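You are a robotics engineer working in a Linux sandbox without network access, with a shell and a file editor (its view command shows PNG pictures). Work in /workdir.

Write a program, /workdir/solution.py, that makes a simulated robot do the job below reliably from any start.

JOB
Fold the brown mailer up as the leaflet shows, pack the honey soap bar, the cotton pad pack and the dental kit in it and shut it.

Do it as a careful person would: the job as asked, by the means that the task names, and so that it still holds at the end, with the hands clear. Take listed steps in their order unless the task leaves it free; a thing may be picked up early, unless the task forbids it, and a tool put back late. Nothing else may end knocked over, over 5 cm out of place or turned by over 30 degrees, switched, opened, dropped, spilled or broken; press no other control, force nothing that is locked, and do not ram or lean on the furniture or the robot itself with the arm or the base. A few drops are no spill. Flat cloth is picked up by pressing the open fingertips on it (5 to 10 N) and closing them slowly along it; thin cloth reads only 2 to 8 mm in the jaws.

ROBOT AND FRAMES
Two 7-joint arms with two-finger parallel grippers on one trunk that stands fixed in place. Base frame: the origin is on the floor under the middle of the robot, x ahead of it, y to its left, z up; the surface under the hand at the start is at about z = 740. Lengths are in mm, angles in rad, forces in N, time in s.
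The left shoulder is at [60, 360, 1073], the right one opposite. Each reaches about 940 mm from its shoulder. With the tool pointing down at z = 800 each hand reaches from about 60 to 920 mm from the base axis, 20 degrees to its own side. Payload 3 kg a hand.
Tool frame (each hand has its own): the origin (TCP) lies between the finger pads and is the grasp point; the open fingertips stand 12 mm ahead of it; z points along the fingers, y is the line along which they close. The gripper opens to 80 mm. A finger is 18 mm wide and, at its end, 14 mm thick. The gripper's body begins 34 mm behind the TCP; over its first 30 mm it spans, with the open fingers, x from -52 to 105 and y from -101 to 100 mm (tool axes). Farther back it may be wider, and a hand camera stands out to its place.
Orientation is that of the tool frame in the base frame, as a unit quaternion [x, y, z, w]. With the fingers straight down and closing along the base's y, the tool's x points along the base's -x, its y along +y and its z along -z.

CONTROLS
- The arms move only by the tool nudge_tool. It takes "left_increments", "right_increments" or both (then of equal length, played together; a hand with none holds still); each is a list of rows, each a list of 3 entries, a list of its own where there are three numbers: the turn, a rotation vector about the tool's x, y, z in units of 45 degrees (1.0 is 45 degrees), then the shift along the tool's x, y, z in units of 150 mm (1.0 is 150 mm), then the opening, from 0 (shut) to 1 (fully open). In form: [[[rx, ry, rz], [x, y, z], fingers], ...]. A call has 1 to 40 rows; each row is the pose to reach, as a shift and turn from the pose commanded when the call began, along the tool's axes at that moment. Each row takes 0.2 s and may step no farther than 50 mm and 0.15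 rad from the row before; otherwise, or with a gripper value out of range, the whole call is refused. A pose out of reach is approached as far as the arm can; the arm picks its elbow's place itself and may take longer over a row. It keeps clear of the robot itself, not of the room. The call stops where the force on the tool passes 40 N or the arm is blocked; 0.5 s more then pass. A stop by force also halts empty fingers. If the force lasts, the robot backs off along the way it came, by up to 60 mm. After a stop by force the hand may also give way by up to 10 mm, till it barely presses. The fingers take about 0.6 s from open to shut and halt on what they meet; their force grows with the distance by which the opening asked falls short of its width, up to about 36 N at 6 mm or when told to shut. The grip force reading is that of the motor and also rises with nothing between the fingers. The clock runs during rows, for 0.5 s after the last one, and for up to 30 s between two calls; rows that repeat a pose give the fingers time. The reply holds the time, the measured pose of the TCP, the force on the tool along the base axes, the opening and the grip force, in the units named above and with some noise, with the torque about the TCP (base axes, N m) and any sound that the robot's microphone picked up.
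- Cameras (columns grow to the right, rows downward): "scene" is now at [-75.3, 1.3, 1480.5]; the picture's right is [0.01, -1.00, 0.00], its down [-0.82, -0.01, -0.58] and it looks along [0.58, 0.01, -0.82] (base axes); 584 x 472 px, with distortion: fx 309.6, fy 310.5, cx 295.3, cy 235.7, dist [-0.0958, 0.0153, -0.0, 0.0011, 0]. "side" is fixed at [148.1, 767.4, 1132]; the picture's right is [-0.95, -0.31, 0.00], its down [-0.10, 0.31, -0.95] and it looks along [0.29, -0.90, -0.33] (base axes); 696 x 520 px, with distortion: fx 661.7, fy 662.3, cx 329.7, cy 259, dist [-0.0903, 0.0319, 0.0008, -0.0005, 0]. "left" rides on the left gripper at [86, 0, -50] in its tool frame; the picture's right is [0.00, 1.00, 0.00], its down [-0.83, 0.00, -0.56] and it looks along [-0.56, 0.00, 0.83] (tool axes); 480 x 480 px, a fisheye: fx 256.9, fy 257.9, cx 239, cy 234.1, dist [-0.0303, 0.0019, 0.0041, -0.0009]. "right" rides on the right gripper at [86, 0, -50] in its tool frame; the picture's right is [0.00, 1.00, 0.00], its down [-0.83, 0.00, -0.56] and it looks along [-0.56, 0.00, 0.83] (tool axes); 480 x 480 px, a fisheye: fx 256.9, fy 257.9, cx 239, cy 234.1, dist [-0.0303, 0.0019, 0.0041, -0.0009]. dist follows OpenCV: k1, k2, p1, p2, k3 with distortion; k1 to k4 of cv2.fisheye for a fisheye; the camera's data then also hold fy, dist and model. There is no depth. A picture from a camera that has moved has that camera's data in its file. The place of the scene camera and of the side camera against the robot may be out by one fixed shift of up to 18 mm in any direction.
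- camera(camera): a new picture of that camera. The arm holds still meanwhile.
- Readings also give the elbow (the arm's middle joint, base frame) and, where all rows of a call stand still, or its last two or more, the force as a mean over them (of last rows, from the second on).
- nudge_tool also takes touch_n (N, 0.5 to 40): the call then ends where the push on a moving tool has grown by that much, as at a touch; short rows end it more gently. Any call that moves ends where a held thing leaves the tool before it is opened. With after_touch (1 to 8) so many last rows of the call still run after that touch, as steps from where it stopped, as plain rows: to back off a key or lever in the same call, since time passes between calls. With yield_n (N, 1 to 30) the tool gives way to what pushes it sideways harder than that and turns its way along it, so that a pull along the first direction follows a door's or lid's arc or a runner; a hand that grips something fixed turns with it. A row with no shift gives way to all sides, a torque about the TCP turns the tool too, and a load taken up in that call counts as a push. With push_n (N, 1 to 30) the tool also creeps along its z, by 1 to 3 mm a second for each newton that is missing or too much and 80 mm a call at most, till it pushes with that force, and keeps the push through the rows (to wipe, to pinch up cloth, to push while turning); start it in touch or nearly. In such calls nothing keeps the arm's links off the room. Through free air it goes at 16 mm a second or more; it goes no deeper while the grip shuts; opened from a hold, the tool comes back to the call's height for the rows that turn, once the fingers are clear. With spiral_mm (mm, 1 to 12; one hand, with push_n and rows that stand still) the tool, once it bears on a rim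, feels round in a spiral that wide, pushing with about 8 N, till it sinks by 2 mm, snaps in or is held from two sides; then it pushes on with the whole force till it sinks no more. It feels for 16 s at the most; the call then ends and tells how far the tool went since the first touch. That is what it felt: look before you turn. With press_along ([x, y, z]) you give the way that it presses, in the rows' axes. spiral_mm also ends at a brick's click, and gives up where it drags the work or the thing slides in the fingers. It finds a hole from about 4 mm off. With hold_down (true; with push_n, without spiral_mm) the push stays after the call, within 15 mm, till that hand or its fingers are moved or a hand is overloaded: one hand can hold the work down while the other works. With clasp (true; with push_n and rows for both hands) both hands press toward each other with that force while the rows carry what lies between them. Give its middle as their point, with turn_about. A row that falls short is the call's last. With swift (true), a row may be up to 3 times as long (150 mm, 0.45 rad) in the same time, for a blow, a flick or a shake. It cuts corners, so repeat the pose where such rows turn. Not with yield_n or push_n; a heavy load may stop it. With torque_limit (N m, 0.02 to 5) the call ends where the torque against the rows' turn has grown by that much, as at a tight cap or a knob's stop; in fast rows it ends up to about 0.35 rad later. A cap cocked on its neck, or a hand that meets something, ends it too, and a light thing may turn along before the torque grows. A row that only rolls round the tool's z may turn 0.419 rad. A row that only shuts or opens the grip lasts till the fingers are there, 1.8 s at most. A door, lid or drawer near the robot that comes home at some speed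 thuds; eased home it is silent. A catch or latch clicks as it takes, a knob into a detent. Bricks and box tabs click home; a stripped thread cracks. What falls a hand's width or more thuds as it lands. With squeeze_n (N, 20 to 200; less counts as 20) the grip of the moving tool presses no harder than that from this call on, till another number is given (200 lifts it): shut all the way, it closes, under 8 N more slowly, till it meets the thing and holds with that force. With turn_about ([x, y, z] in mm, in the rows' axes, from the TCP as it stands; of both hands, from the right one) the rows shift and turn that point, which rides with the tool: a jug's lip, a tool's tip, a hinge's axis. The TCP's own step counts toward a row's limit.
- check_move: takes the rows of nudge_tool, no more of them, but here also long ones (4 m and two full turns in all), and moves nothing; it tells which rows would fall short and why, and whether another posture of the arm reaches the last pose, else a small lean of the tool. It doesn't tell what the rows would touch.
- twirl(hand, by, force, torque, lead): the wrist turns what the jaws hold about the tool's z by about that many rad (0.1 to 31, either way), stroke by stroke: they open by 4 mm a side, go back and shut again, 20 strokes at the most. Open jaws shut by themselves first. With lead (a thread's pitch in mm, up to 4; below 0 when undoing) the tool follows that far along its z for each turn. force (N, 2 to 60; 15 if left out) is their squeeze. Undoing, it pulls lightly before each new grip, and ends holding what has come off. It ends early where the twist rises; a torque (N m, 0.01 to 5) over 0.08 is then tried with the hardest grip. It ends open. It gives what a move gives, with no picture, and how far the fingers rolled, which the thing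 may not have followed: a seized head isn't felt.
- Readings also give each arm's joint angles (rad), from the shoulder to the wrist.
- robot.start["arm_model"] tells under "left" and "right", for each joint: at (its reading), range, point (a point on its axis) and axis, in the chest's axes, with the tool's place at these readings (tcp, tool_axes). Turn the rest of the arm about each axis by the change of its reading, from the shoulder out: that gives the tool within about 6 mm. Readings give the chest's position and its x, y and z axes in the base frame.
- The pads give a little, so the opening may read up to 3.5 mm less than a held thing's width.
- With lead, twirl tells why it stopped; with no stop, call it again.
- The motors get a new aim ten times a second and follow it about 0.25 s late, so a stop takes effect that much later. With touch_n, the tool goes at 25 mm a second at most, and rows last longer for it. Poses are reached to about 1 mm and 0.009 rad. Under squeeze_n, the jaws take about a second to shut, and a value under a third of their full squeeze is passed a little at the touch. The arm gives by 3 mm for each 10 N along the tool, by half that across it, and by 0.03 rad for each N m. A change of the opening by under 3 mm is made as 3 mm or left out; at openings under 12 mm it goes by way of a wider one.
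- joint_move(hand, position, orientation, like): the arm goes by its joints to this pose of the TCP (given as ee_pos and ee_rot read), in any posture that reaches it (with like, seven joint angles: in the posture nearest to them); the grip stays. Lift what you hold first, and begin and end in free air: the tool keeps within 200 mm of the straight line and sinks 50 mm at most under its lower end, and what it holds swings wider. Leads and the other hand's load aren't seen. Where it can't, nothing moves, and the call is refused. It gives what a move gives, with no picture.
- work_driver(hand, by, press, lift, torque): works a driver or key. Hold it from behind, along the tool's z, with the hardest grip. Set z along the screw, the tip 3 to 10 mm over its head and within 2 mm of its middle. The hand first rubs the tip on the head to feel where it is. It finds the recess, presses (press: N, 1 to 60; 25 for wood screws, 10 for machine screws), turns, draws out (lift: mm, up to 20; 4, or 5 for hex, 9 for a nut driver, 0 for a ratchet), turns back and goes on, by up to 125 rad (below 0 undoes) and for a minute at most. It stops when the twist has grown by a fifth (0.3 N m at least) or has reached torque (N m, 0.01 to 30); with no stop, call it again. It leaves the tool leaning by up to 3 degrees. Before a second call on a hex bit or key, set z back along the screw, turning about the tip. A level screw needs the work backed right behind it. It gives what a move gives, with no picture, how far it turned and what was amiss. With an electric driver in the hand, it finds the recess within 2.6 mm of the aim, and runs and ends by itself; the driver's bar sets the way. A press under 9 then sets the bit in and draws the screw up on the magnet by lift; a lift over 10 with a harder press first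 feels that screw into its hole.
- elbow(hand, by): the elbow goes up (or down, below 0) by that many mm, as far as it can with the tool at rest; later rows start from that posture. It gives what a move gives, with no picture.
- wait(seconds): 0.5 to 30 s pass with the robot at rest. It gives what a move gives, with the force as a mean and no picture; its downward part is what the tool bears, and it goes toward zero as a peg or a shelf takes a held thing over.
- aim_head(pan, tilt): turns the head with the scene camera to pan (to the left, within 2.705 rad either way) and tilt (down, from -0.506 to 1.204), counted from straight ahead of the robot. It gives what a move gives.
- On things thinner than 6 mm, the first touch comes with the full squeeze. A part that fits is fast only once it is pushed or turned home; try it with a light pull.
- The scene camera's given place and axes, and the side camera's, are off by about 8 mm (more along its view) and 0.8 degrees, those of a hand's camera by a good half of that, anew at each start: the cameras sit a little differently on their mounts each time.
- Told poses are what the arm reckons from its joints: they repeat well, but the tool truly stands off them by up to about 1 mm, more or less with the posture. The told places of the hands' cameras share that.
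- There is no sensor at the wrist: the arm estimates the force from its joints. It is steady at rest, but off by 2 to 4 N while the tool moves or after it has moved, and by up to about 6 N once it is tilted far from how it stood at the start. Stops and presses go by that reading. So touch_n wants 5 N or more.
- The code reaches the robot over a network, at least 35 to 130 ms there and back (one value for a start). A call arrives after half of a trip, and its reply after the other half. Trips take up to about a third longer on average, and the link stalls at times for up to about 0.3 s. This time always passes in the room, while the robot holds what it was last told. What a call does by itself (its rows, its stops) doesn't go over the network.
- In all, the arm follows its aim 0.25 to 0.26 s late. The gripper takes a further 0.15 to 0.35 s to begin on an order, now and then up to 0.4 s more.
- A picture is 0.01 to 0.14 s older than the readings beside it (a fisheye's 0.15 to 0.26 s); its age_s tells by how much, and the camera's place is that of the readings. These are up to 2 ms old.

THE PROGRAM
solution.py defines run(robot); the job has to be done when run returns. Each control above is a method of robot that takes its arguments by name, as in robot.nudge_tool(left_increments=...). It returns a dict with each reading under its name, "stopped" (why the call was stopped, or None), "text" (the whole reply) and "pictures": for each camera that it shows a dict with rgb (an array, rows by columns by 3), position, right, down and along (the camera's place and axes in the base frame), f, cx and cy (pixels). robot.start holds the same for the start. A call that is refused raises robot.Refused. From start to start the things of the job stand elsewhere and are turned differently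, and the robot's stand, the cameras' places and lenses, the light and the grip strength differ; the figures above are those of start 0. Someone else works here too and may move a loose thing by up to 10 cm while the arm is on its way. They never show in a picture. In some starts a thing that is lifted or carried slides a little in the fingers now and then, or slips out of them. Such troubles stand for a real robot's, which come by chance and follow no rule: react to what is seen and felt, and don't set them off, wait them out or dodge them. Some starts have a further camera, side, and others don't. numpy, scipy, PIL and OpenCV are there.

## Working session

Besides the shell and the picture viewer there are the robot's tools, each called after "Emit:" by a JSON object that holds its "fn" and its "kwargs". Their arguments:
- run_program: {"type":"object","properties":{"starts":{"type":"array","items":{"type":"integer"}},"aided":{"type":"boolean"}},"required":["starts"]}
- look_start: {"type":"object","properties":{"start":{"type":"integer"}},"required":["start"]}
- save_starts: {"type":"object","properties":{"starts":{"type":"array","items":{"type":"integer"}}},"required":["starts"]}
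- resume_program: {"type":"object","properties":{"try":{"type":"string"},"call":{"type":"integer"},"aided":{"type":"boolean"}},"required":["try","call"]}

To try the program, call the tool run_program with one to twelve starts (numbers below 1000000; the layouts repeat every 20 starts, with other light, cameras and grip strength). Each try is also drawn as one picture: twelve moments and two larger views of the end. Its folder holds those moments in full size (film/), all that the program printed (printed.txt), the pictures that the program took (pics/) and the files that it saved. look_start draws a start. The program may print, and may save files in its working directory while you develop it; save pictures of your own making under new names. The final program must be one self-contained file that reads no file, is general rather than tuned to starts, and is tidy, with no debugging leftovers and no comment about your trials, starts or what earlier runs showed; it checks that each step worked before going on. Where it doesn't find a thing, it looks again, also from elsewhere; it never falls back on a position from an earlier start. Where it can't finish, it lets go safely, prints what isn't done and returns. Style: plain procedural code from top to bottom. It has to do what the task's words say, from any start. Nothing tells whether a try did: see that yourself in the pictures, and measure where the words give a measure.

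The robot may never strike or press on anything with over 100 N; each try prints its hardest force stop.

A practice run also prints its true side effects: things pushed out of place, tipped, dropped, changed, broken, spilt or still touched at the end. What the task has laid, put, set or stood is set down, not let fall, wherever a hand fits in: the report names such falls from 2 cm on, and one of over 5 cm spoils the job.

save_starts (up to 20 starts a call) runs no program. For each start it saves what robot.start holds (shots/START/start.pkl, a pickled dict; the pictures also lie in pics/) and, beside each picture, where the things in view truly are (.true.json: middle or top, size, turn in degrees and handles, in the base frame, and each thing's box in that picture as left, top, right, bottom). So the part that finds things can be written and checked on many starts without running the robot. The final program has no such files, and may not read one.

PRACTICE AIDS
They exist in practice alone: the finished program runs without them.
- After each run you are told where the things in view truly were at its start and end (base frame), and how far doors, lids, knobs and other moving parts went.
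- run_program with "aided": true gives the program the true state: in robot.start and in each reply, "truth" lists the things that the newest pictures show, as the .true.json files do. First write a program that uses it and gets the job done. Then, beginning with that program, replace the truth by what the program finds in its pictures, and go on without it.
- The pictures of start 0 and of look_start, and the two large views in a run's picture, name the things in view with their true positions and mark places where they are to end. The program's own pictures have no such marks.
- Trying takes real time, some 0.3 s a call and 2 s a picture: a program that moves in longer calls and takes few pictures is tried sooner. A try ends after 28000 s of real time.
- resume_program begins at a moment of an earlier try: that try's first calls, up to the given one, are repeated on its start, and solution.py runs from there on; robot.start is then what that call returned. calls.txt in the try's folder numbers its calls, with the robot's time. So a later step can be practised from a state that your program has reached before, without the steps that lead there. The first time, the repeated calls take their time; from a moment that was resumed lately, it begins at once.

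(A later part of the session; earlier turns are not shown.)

```bash
cd /workdir; ls; wc -l dev/src/*.py
```

```text
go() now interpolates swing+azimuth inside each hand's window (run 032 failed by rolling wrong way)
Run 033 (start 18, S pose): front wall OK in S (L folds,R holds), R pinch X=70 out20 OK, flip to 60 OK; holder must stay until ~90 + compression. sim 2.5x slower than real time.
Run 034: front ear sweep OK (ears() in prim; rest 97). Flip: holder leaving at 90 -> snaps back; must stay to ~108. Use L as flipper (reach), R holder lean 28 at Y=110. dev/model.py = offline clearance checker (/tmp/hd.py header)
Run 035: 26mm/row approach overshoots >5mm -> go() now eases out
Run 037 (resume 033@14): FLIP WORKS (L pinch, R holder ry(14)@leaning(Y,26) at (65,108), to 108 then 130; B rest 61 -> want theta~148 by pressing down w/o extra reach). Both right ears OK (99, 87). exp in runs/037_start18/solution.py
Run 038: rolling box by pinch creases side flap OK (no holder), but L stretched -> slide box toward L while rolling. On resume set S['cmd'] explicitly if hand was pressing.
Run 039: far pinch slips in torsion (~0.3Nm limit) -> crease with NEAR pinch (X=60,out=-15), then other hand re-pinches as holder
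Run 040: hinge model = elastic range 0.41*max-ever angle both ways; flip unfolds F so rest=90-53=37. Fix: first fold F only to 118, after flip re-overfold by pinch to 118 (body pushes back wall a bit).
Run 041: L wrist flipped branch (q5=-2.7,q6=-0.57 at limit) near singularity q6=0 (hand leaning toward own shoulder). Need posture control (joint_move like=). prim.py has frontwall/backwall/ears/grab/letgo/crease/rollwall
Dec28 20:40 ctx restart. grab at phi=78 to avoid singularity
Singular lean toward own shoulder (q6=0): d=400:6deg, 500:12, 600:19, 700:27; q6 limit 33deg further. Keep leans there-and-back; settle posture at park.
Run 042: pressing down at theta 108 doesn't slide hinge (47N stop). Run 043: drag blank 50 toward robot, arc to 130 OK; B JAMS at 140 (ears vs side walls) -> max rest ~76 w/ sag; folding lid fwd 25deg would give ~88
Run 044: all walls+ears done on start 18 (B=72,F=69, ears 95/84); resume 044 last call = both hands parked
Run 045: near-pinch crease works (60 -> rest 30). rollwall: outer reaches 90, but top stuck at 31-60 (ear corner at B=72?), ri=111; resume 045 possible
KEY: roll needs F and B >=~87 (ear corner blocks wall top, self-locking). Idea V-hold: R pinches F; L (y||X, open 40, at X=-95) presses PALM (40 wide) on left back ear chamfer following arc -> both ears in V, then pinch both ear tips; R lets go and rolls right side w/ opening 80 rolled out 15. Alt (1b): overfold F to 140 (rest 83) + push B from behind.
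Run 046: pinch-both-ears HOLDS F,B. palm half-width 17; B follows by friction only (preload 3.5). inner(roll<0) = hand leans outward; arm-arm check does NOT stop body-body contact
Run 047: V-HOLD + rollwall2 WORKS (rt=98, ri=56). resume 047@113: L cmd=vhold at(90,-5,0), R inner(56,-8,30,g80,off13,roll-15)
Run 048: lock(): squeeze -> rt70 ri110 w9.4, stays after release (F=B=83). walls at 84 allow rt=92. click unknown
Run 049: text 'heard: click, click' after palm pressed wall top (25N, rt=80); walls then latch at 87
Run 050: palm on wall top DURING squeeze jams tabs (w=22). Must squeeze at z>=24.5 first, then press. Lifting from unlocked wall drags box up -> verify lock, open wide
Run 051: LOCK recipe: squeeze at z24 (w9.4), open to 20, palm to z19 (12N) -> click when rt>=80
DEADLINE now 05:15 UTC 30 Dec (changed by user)
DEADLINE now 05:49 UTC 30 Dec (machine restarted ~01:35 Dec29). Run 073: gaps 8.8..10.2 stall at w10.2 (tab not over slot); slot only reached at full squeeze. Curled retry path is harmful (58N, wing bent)
02:15 Dec29 ctx restart; run 074: lock experiment with fine angles (dev/_x.py)
Run 074: LOCK OK both sides: pump full, open14, squeeze_n=20, press z18/15 (20N) -> click; open 13, press to seat. retry hit wing because black box at Y=67
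Run 075 (aided, starts 20,21,22,24,29,31,33,35,36,39): all locks OK; lid shut on 24,29,31,33,35,39; tuck missed on 20,21,36; 22 failed front wall (after slide). pickles good for vision
075 analysis: V-hold is force-limited (box slides back 14mm, T only 104-108) -> deeper asymmetric V (44 on tuck, 56 on lid), formed at L~10, overfold 122. Disturbance = good moved 30-70mm AFTER hover look at 110mm. Front wall: right elbow must be UP (shoulder housing meets left wrist)
Run 076: deep asymmetric V works (T=112 at entry), lid stays at 91 for 60s. NEXT: vision
03:50 Dec29 ctx restart: writing vision (dev/src/c1_*.py)
Vision written (c1_fitting, c2_looking): offline place +-1mm, robust to 100mm/20deg. Tests: dev/t_track.py t_goods.py t_stress.py (dev/vt.py = bench). Build: dev/build.sh aid.py aid_vision.py (vision in control, truth logged). old src in dev/src_076
05:00 Dec29 ctx restart. Run 077 (vision in control): front fold estimate 2deg off -> finger too high (fix: first=0 when <6); holder elbow out unless notch near its shoulder; shut lid read as 84 (truth 91)
Run 078 (aided log; starts 60-62,64-66,69-71,73,75,76): OK 60,61,64,65,66,70,71,73. Failed: 62 (tuck outside), 69 (right side lock, tray pushed), 75 (left side), 76 (raise lid; kit fell 3cm). goods: near looks only confirm; lid flush by touch
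__pycache__
dev
pics
runs
shots
solution.py
start0
  122 dev/src/a_geometry.py
  198 dev/src/b_motion.py
   64 dev/src/c0_camera.py
  180 dev/src/c1_fitting.py
  135 dev/src/c2_looking.py
  105 dev/src/d_plan.py
  525 dev/src/e_steps.py
   75 dev/src/f_packing.py
   92 dev/src/g_main.py
 1496 total
```

```bash
cd /workdir; cat dev/src/e_steps.py
```

```text
# ---------------------------------------------------------------- holding the mailer by its front wall

def wall_grip(hand, along=70., lean=20., side=None):
    return {'hand': hand, 'along': along, 'lean': lean, 'side': side or SIDE[hand]}


def pinch(grip, fold=90., opening=0., up=46., about=(0, 0, 0), turn=np.eye(3), shift=(0, 0, 0)):
    """The pose of a pinch on the front wall, with the whole mailer turned about a point and shifted."""
    (c, s), (upright, aslant) = cos_sin(fold), cos_sin(grip['lean'])
    along_wall, out = np.array([0, -c, s]), grip['side'] * X
    point = grip['along'] * out + (0, -WALL_Y, HALF) + up * along_wall
    axes = axes_from(-upright * along_wall - aslant * out, out)
    return at(about + turn @ (point - about) + shift, turn @ axes, opening, (0, 0, 0))


def grasp_fold():
    return float(np.clip(S['fold']['front'] + 9, 78, 90))


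def take_wall(grip):
    hand, fold = grip['hand'], grasp_fold()
    above = pinch(grip, fold, 56, up=115)
    move({hand: [(above[0] + 60 * Z, *above[1:]), above, pinch(grip, fold, 56)]})
    move({hand: [pinch(grip, fold)] * 4}, squeeze_n=200)
    if not 1.5 < width(hand) < 6:
        raise Stopped('the front wall is not between the fingers')
    move({hand: [pinch(grip, angle) for angle in between([fold, 90], 3)]})


def press_wall(grip, depth, fold=90.):
    move({grip['hand']: [pinch(grip, fold, shift=(0, 0, -depth))] * 3})


def release_wall(grip):
    fold = grasp_fold()
    move({grip['hand']: [pinch(grip, angle) for angle in between([90, fold], 2)]
          + [pinch(grip, fold, opening) for opening in (20, 40, 56, 56, 56)] + [pinch(grip, fold, 56, up=125)]})


def drag(grip, goal, outline):
    """Slide the mailer by its front wall to a new place, round whatever stands in the way."""
    way = []
    for place in route(S['place'], goal, outline):
        S['place'] = place
        way.append(pinch(grip))
    move({grip['hand']: way}, step=15)


def move_mailer(stage, trial):
    grip = wall_grip('left', 40, 10)
    take_wall(grip)
    drag(grip, best_place(stage), OPEN_OUTLINE if stage == 'sides' else BOX_OUTLINE)
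    release_wall(grip)


# ---------------------------------------------------------------- front and back wall

def folding_hand():
    return 'right' if -45 < wrap(S['place'][2]) < 100 else 'left'


def slide_needed():
    """The least shift of the flat mailer that brings its thumb notch within reach and onto the table."""
    shifts = np.array([(x, y, 0.) for x in range(-100, 101, 10) for y in range(-100, 101, 10)])
    places = S['place'] + shifts
    notch, camera = np.moveaxis(spread(places, [(0, -135), (0, -250)]), 1, 0)
    reach = np.linalg.norm(notch - SHOULDER[folding_hand()], axis=1)
    elbow_room = np.linalg.norm(camera - SHOULDER[OTHER[folding_hand()]], axis=1)
    cost = (np.linalg.norm(shifts, axis=1) / 10 + np.maximum(reach - 750, 0) / 2 + np.maximum(130 - elbow_room, 0) / 2
            + shortfall('inside', places, [(-60, -115), (60, -115)], 0)
            + shortfall('inside', places, [(0, 55)], 70) + shortfall('clear', places, FLAT_OUTLINE, 3))
    return shifts[np.argmin(cost)]


def slide_flat(trial):
    """Press on the flat mailer and stroke it along; it follows the fingertips about half way."""
    shift = slide_needed()
    hand = min(HANDS, key=lambda h: np.linalg.norm(S['place'][:2] - SHOULDER[h]))
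    axes = mailer_frame()[1].T @ parked(hand)[1]
    stroke = mailer_frame()[1].T @ shift * min(2., 90 / np.linalg.norm(shift))
    start = np.array([0, 50, 0]) - stroke / 4
    move({hand: [at(start + 90 * Z, axes, 80), at(start + 10 * Z, axes, 80)]})
    touch_down(hand, 12)
    move({hand: shifted(hand, stroke)}, step=2.5, push_n=6)
    S['aim'][hand] = (*measured(hand), 80.)
    move({hand: shifted(hand, 60 * Z)}, step=8)


def feel_table(trial):
    """Touch the mailer's floor to learn the table's height as the folding hand reckons it."""
    hand, upright = folding_hand(), leaning(-Y)
    move({hand: [at((0, -45, 120), upright, 0), at((0, -45, 9), upright, 0)]})
    touch_down(hand, 14)
    S['table'], S['touched'] = tip_height(hand) - 2 * HALF - 0.4, S['place']
    move({hand: shifted(hand, 60 * Z)}, step=15)


def pry_front_wall(hand, across, first):
    """Push the shut fingers into the thumb notch and lift the wall's edge by friction."""
    upright, radius = leaning(-Y), WALL_HEIGHT + 3

    def on_edge(angle):
        point = rx(-angle) @ (0, -radius, 0.7 - HALF) + (across, -WALL_Y, HALF)
        return at(point, upright, 0, FLANK)

    move({hand: on_edge(first)}, step=3)
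    radius -= 6
    for _ in range(5):
        move({hand: [on_edge(first)] * 3}, step=1.2)
        missing = 3.5 + give(hand)[1]
        if missing < 0.4:
            break
        radius -= min(1.2 * missing, 2.5)
    move({hand: [on_edge(angle) for angle in between([first, first + 12], 3)]}, step=2)
    move({hand: [on_edge(angle) for angle in between([first + 12, 56], 18)]}, step=5)


def fold_front_wall(trial):
    folder = folding_hand()
    holder = OTHER[folder]
    upright, across, first = leaning(-Y), (2., 4., 0., 3.)[trial], S['fold']['front']

    def behind_wall(angle, gap=0.):
        axes = leaning(-Y, np.interp(angle, (75, 118), (10, 25)))
        edge = rx(-angle) @ (0, -WALL_HEIGHT, -HALF) + (0, -WALL_Y, HALF)
        past = axes[:, 2] if angle < 65 else rx(-angle) @ Y
        return at(edge + 10 * past - gap * Y, axes, 0, FLANK)

    # Held out, the holder's elbow is out of the folding wrist's way, but its shoulder takes more room.
    room = np.linalg.norm(at((0, -135, 0), upright, 0)[0][:2] - SHOULDER[holder])
    settle(holder, bool(room > 270) != (trial == 3))
    if first < 15:
        move({folder: [at((0, -100, 120), upright, 0), at((across, -139, 40), upright, 0),
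                       at((across, -139, 12), upright, 0)]})
    brace = leaning(rz(-np.clip(wrap(S['place'][2]) + 75, 0, 25) * (holder == 'right')) @ Y, 30)
    move({holder: [at((0, 27, 150), brace, 70), at((0, 27, 14), brace, 70)]})
    hold_down(holder, 18, (0, 3))
    if first < 15:
        pry_front_wall(folder, across, 0 if first < 6 else first - 2)
        first = 22
        move({folder: [shifted(folder, (0, -28, 0)), behind_wall(first, 8)]})
    else:
        move({folder: [at((0, -135, 100), leaning(-Y, 10), 0), behind_wall(first, 12)]})
    move({folder: [behind_wall(angle) for angle in between([first, 122], 20)]})
    wait(8)
    move({folder: [behind_wall(angle) for angle in range(120, 55, -10)]
          + [behind_wall(55, 12), at((0, -115, 95), leaning(-Y, 8), 0)]})
    move({holder: [shifted(holder, (0, 20, 130)), parked(holder)]})


def turn_mailer(trial):
    """Bring a mailer that lies far round into the working place."""
    goal = best_place('swing')
    turn = wrap(goal[2] - S['place'][2])

    def strain(grip):
        bearing = wrap(S['place'][2] + (90 - 90 * grip['side']), WRIST_MIDDLE[grip['hand']])
        twist = max(abs(bearing + share * turn - WRIST_MIDDLE[grip['hand']]) for share in (0, 1))
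        return np.linalg.norm(pinch(grip)[0][:2] - SHOULDER[grip['hand']]) + 20 * max(twist - 125, 0)

    grip = min((wall_grip(hand, 30, 0, side) for hand in HANDS for side in (-1, 1)), key=strain)
    move({OTHER[grip['hand']]: shifted(OTHER[grip['hand']], (0, 0, 60))})
    take_wall(grip)
    drag(grip, goal, WALLED_OUTLINE)
    release_wall(grip)


def fold_back_wall(trial):
    """Hold the back wall on the table and swing the floor over it, which creases the wall past upright."""
    grip, brace = wall_grip('left'), ry(14) @ leaning(Y, 26)
    hinge = np.array([0, WALL_Y, HALF])

    def swung(angle, squeeze):
        return pinch(grip, max(90, angle - 38) - angle, about=hinge, turn=rx(-angle), shift=squeeze * rx(-angle) @ Y)

    take_wall(grip)
    drag(grip, best_place('swing'), WALLED_OUTLINE)
    move({'right': [at((120, 108, 150), brace, 0), at((65, 108, 40), brace, 0), at((65, 108, 16), brace, 0)]})
    hold_down('right', 20)
    try:
        move({'left': [swung(angle, np.clip((angle - 60) / 15, 0, 2)) for angle in range(3, 109, 3)]})
        move({'right': [shifted('right', (0, 5, 12)), shifted('right', (20, 25, 30)),
                        at((290, 150, 80), leaning(Y, 20), 0)]})
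        move({'left': [swung(angle, 2) for angle in between([108, 141], 12)]})
        wait(10)
    finally:
        reached = min(range(0, 142, 3), key=lambda a: np.linalg.norm(swung(a, 0)[0] - measured('left')[0]))
        move({'left': [swung(angle, -2 * (70 < angle < 110)) for angle in between([reached, 0], 30)]})
    # The swing has bent the front wall outward, so it is creased once more.
    move({'left': [pinch(grip, angle) for angle in between([90, 118], 8)], 'right': shifted('right', (0, 0, 20))})
    wait(8)
    move({'left': [pinch(grip, angle) for angle in between([118, 90], 5)]})
    move({'right': at((330, 60, 220), outward('right', 0), 80)})
    drag(grip, best_place('sides'), OPEN_OUTLINE)
    release_wall(grip)


# ---------------------------------------------------------------- ears and side walls

def inner_finger(hand, x, y, z, lean=0., opening=80., roll=0., depth=7.):
    """Fingers that close across the mailer, with the tip of the one nearer its middle at this point."""
    s = SIDE[hand]
    return at((s * x, y, z), outward(hand, 90, lean, roll), opening, (0, s * (opening / 2 + depth), 12))


def fold_front_ear(hand):
    move({hand: [inner_finger(hand, 160, -90, 130), inner_finger(hand, 134, -85, 32)]})
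    move({hand: [inner_finger(hand, x, y, 32) for x, y in ((134, -45), (125, -30), (105, -28), (75, -28), (65, -30))]},
         step=10)
    wait(5)
    move({hand: [inner_finger(hand, 90, -28, 32), inner_finger(hand, 135, -28, 32), inner_finger(hand, 180, 0, 110)]},
         step=20)


def start_back_ear(hand):
    """Turn the ear forward between the fingers, under the lid's wing; a mere push would bring the wall along."""
    s, tilt = SIDE[hand], rx(90 - S['fold']['back']).T

    def on_ear(angle, opening=None, gap=0., back=0.):
        opening = opening or np.interp(angle, (15, 60), (50, 14))
        turn = tilt @ rz(-s * angle)
        point = (s * 95, WALL_Y, HALF) + turn @ (s * 40, HALF + gap, 42)
        return at(point, turn @ outward(hand, 0, 37), opening, (0, -s * opening / 2, back))

    first = S['fold'][hand + ' back ear']
    outside = on_ear(first, 70, 10, 50)
    move({hand: [(outside[0] + mailer_frame()[1] @ (s * 60, -20, 50), *outside[1:]), outside, on_ear(first, 70, 10)]},
         step=30)
    move({hand: [on_ear(first, 60, 5)] + [on_ear(angle) for angle in between([first, 88], 20)]})
    wait(3)
    move({hand: [on_ear(angle, 14 + (88 - angle)) for angle in between([88, 52], 6)]
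          + [on_ear(52, 50, 10), on_ear(52, 50, 10, 70)]}, step=20)


def fold_back_ear(hand):
    wall = WALL_Y - 5 + 48 / np.tan(np.radians(S['fold']['back']))
    if S['fold'][hand + ' back ear'] < 35:
        start_back_ear(hand)
    move({hand: [inner_finger(hand, 182, wall - 10, 95, 22), inner_finger(hand, 168, wall - 4, 36, 22)]})
    sweep = ((146, 5), (135, 16), (120, 29), (100, 34), (75, 31), (60, 25))
    move({hand: [inner_finger(hand, x, wall - ahead, 36, 22) for x, ahead in sweep]}, step=10)
    wait(7)
    move({hand: [inner_finger(hand, 90, wall - 35, 36, 22), inner_finger(hand, 135, wall - 35, 36, 22),
                 inner_finger(hand, 180, 10, 110, 10)]}, step=20)


def ears_folded(hand):
    return min(S['fold'][f'{hand} {end} ear'] for end in ('front', 'back')) > 72


def fold_ears(hand, trial):
    grip = wall_grip(OTHER[hand])
    take_wall(grip)
    press_wall(grip, 6)
    if S['fold'][hand + ' front ear'] <= 72:
        fold_front_ear(hand)
    if S['fold'][hand + ' back ear'] <= 72:
        fold_back_ear(hand)
    release_wall(grip)


def crease_side(hand, trial):
    """Roll the mailer onto its side flap, which then stands off the table."""
    grip, s = wall_grip(hand, 60, -10), SIDE[hand]

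    def rolled(angle):
        return pinch(grip, about=np.array([s * SIDE_X, 0, HALF]), turn=ry(s * angle),
                     shift=(0, 0, -2 * np.clip((angle - 30) / 20, 0, 1)))

    take_wall(grip)
    move({hand: [rolled(angle) for angle in between([0, 60], 20)]})
    wait(5)
    move({hand: [rolled(angle) for angle in between([60, 0], 12)]})
    release_wall(grip)


def clamp_ears(hand):
    """Draw the back wall upright with the palm on its ear, then pinch the tips of both ears together."""
    s, axes = SIDE[hand], outward(hand, 90)

    def on_ear(back, lift, opening=40.):
        point = rx(back) @ (0, 54.2, 40.5) + (s * 100, WALL_Y - 17, HALF + lift)
        return at(point, axes, opening, (0, 0, PALM))

    first = np.interp(S['fold']['back'], (40, 76, 86), (36, 72, 90))
    move({hand: [at((s * 200, -10, 130), axes, 40), on_ear(first, 60), on_ear(first, 6)]})
    move({hand: [on_ear(first, -3.5)] * 2}, step=2)
    move({hand: [on_ear(back, -3.5) for back in between([first, 91], 10)]}, step=3)
    move({hand: [on_ear(90, -5, 0)] * 5}, squeeze_n=200)
    if not 1.5 < width(hand) < 9:
        raise Stopped('the ears are not between the fingers')


def release_ears(hand):
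    s = SIDE[hand]
    move({hand: [shifted(hand, (0, 0, 5), opening) for opening in (15, 30, 40, 40, 40)]
          + [shifted(hand, (0, 0, 20), 40), shifted(hand, (s * 50, 0, 85), 40)]})


def roll_side(hand):
    """Lift the side flap by its edge and fold it over the ears with the back of a finger."""
    curled = S['fold'][hand + ' top'] + S['fold'][hand + ' inner'] > 50
    length = WALL_HEIGHT + 4 if curled else 134

    def finger(x, z, opening=80., roll=-15.):
        return inner_finger(hand, x, -8, z, 0, opening, roll, 13)

    def under_edge(angle, gap=0.):
        c, s = cos_sin(angle)
        share = 1 if curled else np.clip((angle - 30) / 30, 0, 1)
        below = 10 if curled else 12 + max(angle - 30, 0) / 4
        return finger(SIDE_X + length * c + gap, HALF + length * s - below, 50 + 30 * share, -8 - 7 * share)

    first = min(S['fold'][hand + ' wall'], 60)
    move({hand: [finger(270, 170, 50, -8), under_edge(first, 25), under_edge(first, 3)]})
    if move({hand: [under_edge(angle) for angle in between([first, 88], 9)]}, step=10, touch_n=14):
        raise Stopped('the side flap has caught on something')
    if width(OTHER[hand]) < 1.5:
        raise Stopped('the mailer has slipped out of the other hand')
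    over = ((100, 68), (92, 76), (72, 78), (58, 70)) if curled else ((80, 102), (66, 95), (56, 84))
    move({hand: [finger(x, z) for x, z in (*over, (56, 30))]}, step=5)
    move({hand: [finger(62, 28, 60), finger(68, 27, 40), finger(70, 27, 28), finger(70, 27, 28)]}, step=4)


def astride_side(hand, forward, z, opening, roll=0.):
    """Forward of the middle, the hand passes the other one while that holds the ears opposite."""
    return at((SIDE[hand] * 95, -8 - 20 * forward, z + 2.5 * forward), outward(hand, 90, 8 * forward, roll), opening)


def raise_side(hand, forward):
    """Get the fingers astride the double wall, rolling it up first unless it already stands."""
    wall, top, inner = (S['fold'][f'{hand} {part}'] for part in ('wall', 'top', 'inner'))
    if wall > 80 and top + inner > 150:
        move({hand: [astride_side(hand, forward, z, 56, -15) for z in (170, 90)]})
        move({hand: astride_side(hand, forward, 27, 56, -15)}, step=8)
    else:
        roll_side(hand)


def lock_side(hand, forward, clicks):
    """Close on the double wall till its tabs stand over their slots, and press on its top till they click."""
    astride = partial(astride_side, hand, forward)
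    move({hand: [astride(25, 28, -15), astride(25, 24)]}, step=4)
    for _ in range(7):
        move({hand: [astride(25, 0)] * 5}, squeeze_n=200)
        if width(hand) < 12:
            break
        # The pad grips the inner wall's edge; opening a little lets it slide down.
        move({hand: [astride(25, width(hand) + 5)] * 3})
    for squeeze in (20, 20, 200) * 3:
        move({hand: [astride(25, 14)] * 4})
        move({hand: [astride(25, 0)] * 7}, squeeze_n=squeeze)
        move({hand: [astride(18, 0)] * 3 + [astride(15, 0)] * 3 + [astride(22, 0)] * 2}, step=1.5)
        move({hand: [astride(23, 13)] * 4})
        move({hand: [astride(16, 13)] * 3 + [astride(25, 13)]}, step=2)
        if S['clicks'] > clicks:
            S['locked'].add(hand)
            break
    move({hand: [astride(25, 14)] + [astride(26, 48)] * 3 + [astride(45, 48, -10), astride(110, 48, -10)]})


def side_locked(hand):
    return hand in S['locked'] and S['fold'][hand + ' wall'] > 84


def fold_side(hand, trial):
    holder, clicks = OTHER[hand], S['clicks']
    if holder in S['locked']:
        grip = wall_grip(holder, 60)
        take_wall(grip)
        press_wall(grip, 6, 89)
        raise_side(hand, False)
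        release_wall(grip)
        park(holder)
        lock_side(hand, False, clicks)
    else:
        grip = wall_grip(hand, 70, 15)
        take_wall(grip)
        press_wall(grip, 3, 91)
        clamp_ears(holder)
        release_wall(grip)
        raise_side(hand, True)
        lock_side(hand, True, clicks)
        release_ears(holder)


# ---------------------------------------------------------------- lid, wings and tuck flap

def tuck_pinch(hand, across, lid, tilt, opening, up=33., lean=0.):
    """A pinch on the tuck flap, which then points `tilt` forward from the vertical."""
    point = lid_edge(lid) + across * X + up * (rx(tilt) @ Z)
    return at(point, rx(tilt) @ outward(hand, 0, lean), opening, (0, 0, 0))


def take_tuck(hand, across, lid, tilt, lean=0.):
    move({hand: [tuck_pinch(hand, across + 50 * SIDE[hand], lid, tilt, 70, 120, lean),
                 tuck_pinch(hand, across, lid, tilt, 70, 90, lean), tuck_pinch(hand, across, lid, tilt, 70, lean=lean)]})
    set_fingers(hand, 0, 5, squeeze_n=200)
    if not 1.5 < width(hand) < 6:
        raise Stopped('the tuck flap is not between the fingers')


def release_tuck(hand):
    position, axes, _ = S['aim'][hand]
    move({hand: [(position, axes, opening) for opening in (30, 70, 70, 70)] + [(position - 75 * axes[:, 2], axes, 70)]})


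def bend_lid_back(trial):
    """Bend the lid back, out of the way of the packing hand; that also creases the tuck flap."""
    grip = wall_grip('left', 60)
    lid, tilt = S['fold']['lid'], S['fold']['lid'] + S['fold']['tuck']
    take_wall(grip)
    drag(grip, best_place('packing'), BOX_OUTLINE)
    press_wall(grip, 5, 89)
    take_tuck('right', 45, lid, tilt)
    move({'right': [tuck_pinch('right', 45, *key, 0) for key in between([(lid, tilt), (-76, 16)], 20)]})
    wait(8)
    move({'right': [tuck_pinch('right', 45, *key, 0) for key in between([(-76, 16), (-43, 10)], 7)]})
    release_tuck('right')
    release_wall(grip)


def fold_wing(hand, trial):
    """One hand holds the lid by its tuck flap, the other sweeps the wing round with a finger."""
    holder, s, lid = OTHER[hand], SIDE[hand], S['fold']['lid']

    def finger(x, y, swivel=0., z=128.):
        point = LID_HINGE + rx(lid) @ ((s * x, y, z) - LID_HINGE)
        return at(point, rx(lid) @ outward(hand, swivel, 78), 80, (0, -s * 40, 12))

    sweep = [(125, 58), (120, 40), (107, 24), (89, 14, 3), (68, 13, 6), (55, 24, 6), (53, 27.5 + 3 * trial, 6)]
    take_tuck(holder, s * 52, lid, -4, 5)
    move({hand: [finger(260, 60, 0, 240), finger(200, 85), finger(127, 80)]})
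    move({hand: [finger(*key) for key in sweep]}, step=6)
    wait(8)
    move({hand: [finger(*key) for key in sweep[-2:2:-1]] + [finger(130, 5), finger(230, 5)]}, step=15)
    release_tuck(holder)
    move({hand: finger(270, 30, 0, 230), holder: shifted(holder, (-s * 90, 0, 20))})


def raise_lid(trial):
    """Crease the tuck flap with the palm and bring the lid forward, while the left hand stops the box."""
    lid, tuck = S['fold']['lid'], S['fold']['tuck']
    ceiling = lid_edge(0)[2] + 3

    def stop(y, z):
        return at((0, y, z), outward('left', 90, 38), 70, FLANK)

    def palm(point, ahead, tilt):
        """The palm on a point that lies `ahead` of the rear finger."""
        return at(point, rx(tilt) @ outward('right'), 80, (0, ahead - 40, PALM))

    def cupped(angle):
        if angle < 0:
            return palm(lid_edge(angle) + 3 * Z, HALF, min(0, (angle + 10) / 5))
        behind = (ceiling - 46 - LID_HINGE[2]) * np.tan(np.radians(angle))
        return palm((0, WALL_Y - behind, ceiling), HALF, 0)

    tip = lid_edge(lid) + TUCK_LENGTH * (rx(lid + tuck) @ Z)
    flat = lid_edge(-30) + TUCK_LENGTH * (rx(86) @ Z)
    move({'right': [palm(tip + 70 * Z, 60, -15), palm(tip + 10 * Z, 60, -15)],
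          'left': [stop(-150, 150), stop(-100, 50), stop(-61, 45)]})
    move({'right': [palm(tip + share * (flat - tip) + HALF * Z, 60, 11 * share - 15) for share in (0.2, 0.5, 0.8, 1)]},
         step=4)
    wait(8)
    move({'right': [cupped(angle) for angle in between([-30, 26], 20)]}, step=6)
    wait(8)
    move({'right': [cupped(angle) for angle in between([26, 0], 6)]}, step=8)
    move({'right': [shifted('right', (0, 4, 12)), shifted('right', (0, 8, 90))],
          'left': [stop(-100, 50), stop(-160, 140)]}, step=15)


def shut_lid(trial):
    """Hold lid and tuck flap as a V between the fingertips and swing them in till the flap is behind the wall.

    The hold is deep and the flap is creased once more in it, since its spring would push the light box away.
    """
    lid, tuck = S['fold']['lid'], S['fold']['tuck']

    def on_tuck(lid, tuck, tilt, opening, gap=0.):
        point = lid_edge(lid) + rx(lid + tuck) @ (0, HALF + gap, 44)
        return at(point, rx(tilt) @ outward('right'), opening, (0, opening / 2, 12))

    def on_lid(lid, tilt, opening):
        point = LID_HINGE + rx(lid) @ (0, HALF, LID_LENGTH - 56)
        return at(point, rx(tilt) @ outward('right'), opening, (0, -opening / 2, 12))

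    def vee(lid, tuck):
        _, y, z = (0, HALF, -56) - rx(tuck) @ (0, HALF, 44)
        return lid, tuck, lid + np.degrees(np.arctan2(z, y)), np.hypot(y, z)

    def swing(*keys, **options):
        return move({'right': [on_tuck(*key) for key in between(keys, 5)]}, **options)

    tilt, start = min(lid + tuck - 104, -22), lid + 6
    move({'right': [on_tuck(lid, tuck, -10, 80, 80), on_tuck(lid, tuck, tilt, 80, 40), on_tuck(lid, tuck, tilt, 80, 6)]})
    swing((lid, tuck, tilt, 80), (start + 3, max(tuck, 90), start - 42, 80), step=6)
    swing((start + 3, max(tuck, 90), start - 42, 80), (*vee(start, 108)[:3], 74), step=6)
    swing((*vee(start, 108)[:3], 74), vee(start, 112), step=6)
    for crease in (122, 134, 146):
        swing(vee(start, 112), vee(start, crease), step=6)
        wait(5)
        swing(vee(start, crease), vee(30, 119), step=8)
        swing(vee(30, 119), vee(52, 119), step=8)
        if not swing(vee(52, 119), vee(62, 119), step=4, touch_n=7):
            break
        swing(vee(54, 119), vee(30, 116), vee(start, 112), step=8)
    else:
        raise Stopped('the tuck flap meets the front wall')
    for keys in ([(62, *vee(62, 119)[2:]), (65, 14, 60)], [(65, 14, 60), (68, 10, 70), (70, 8, 80)]):
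        move({'right': [on_lid(*key) for key in between(keys, 3)]}, step=4)
    move({'right': [on_lid(angle, 8, 80) for angle in between([70, 88], 9)]}, step=2, touch_n=14)
    move({'right': [shifted('right', (0, 0, 12)), shifted('right', (0, 0, 90))]}, step=10)


def press_lid(trial):
    """Press on the lid's front edge; the fingertips' height tells whether it lies flush."""
    axes = outward('right', 90)
    move({'right': [at((0, -42, 160), axes, 60), at((0, -42, lid_edge(S['fold']['lid'])[2] + 10), axes, 60)]})
    move({'right': at((0, -42, LID_HINGE[2] - 5 - 3 * trial), axes, 60)}, step=1.5, touch_n=12 + 6 * trial)
    wait(8)
    S['pressed'] = tip_height('right') < S['table'] + LID_HINGE[2] + HALF
    move({'right': [shifted('right', (0, 0, 12)), shifted('right', (0, 0, 90))]}, step=10)
```

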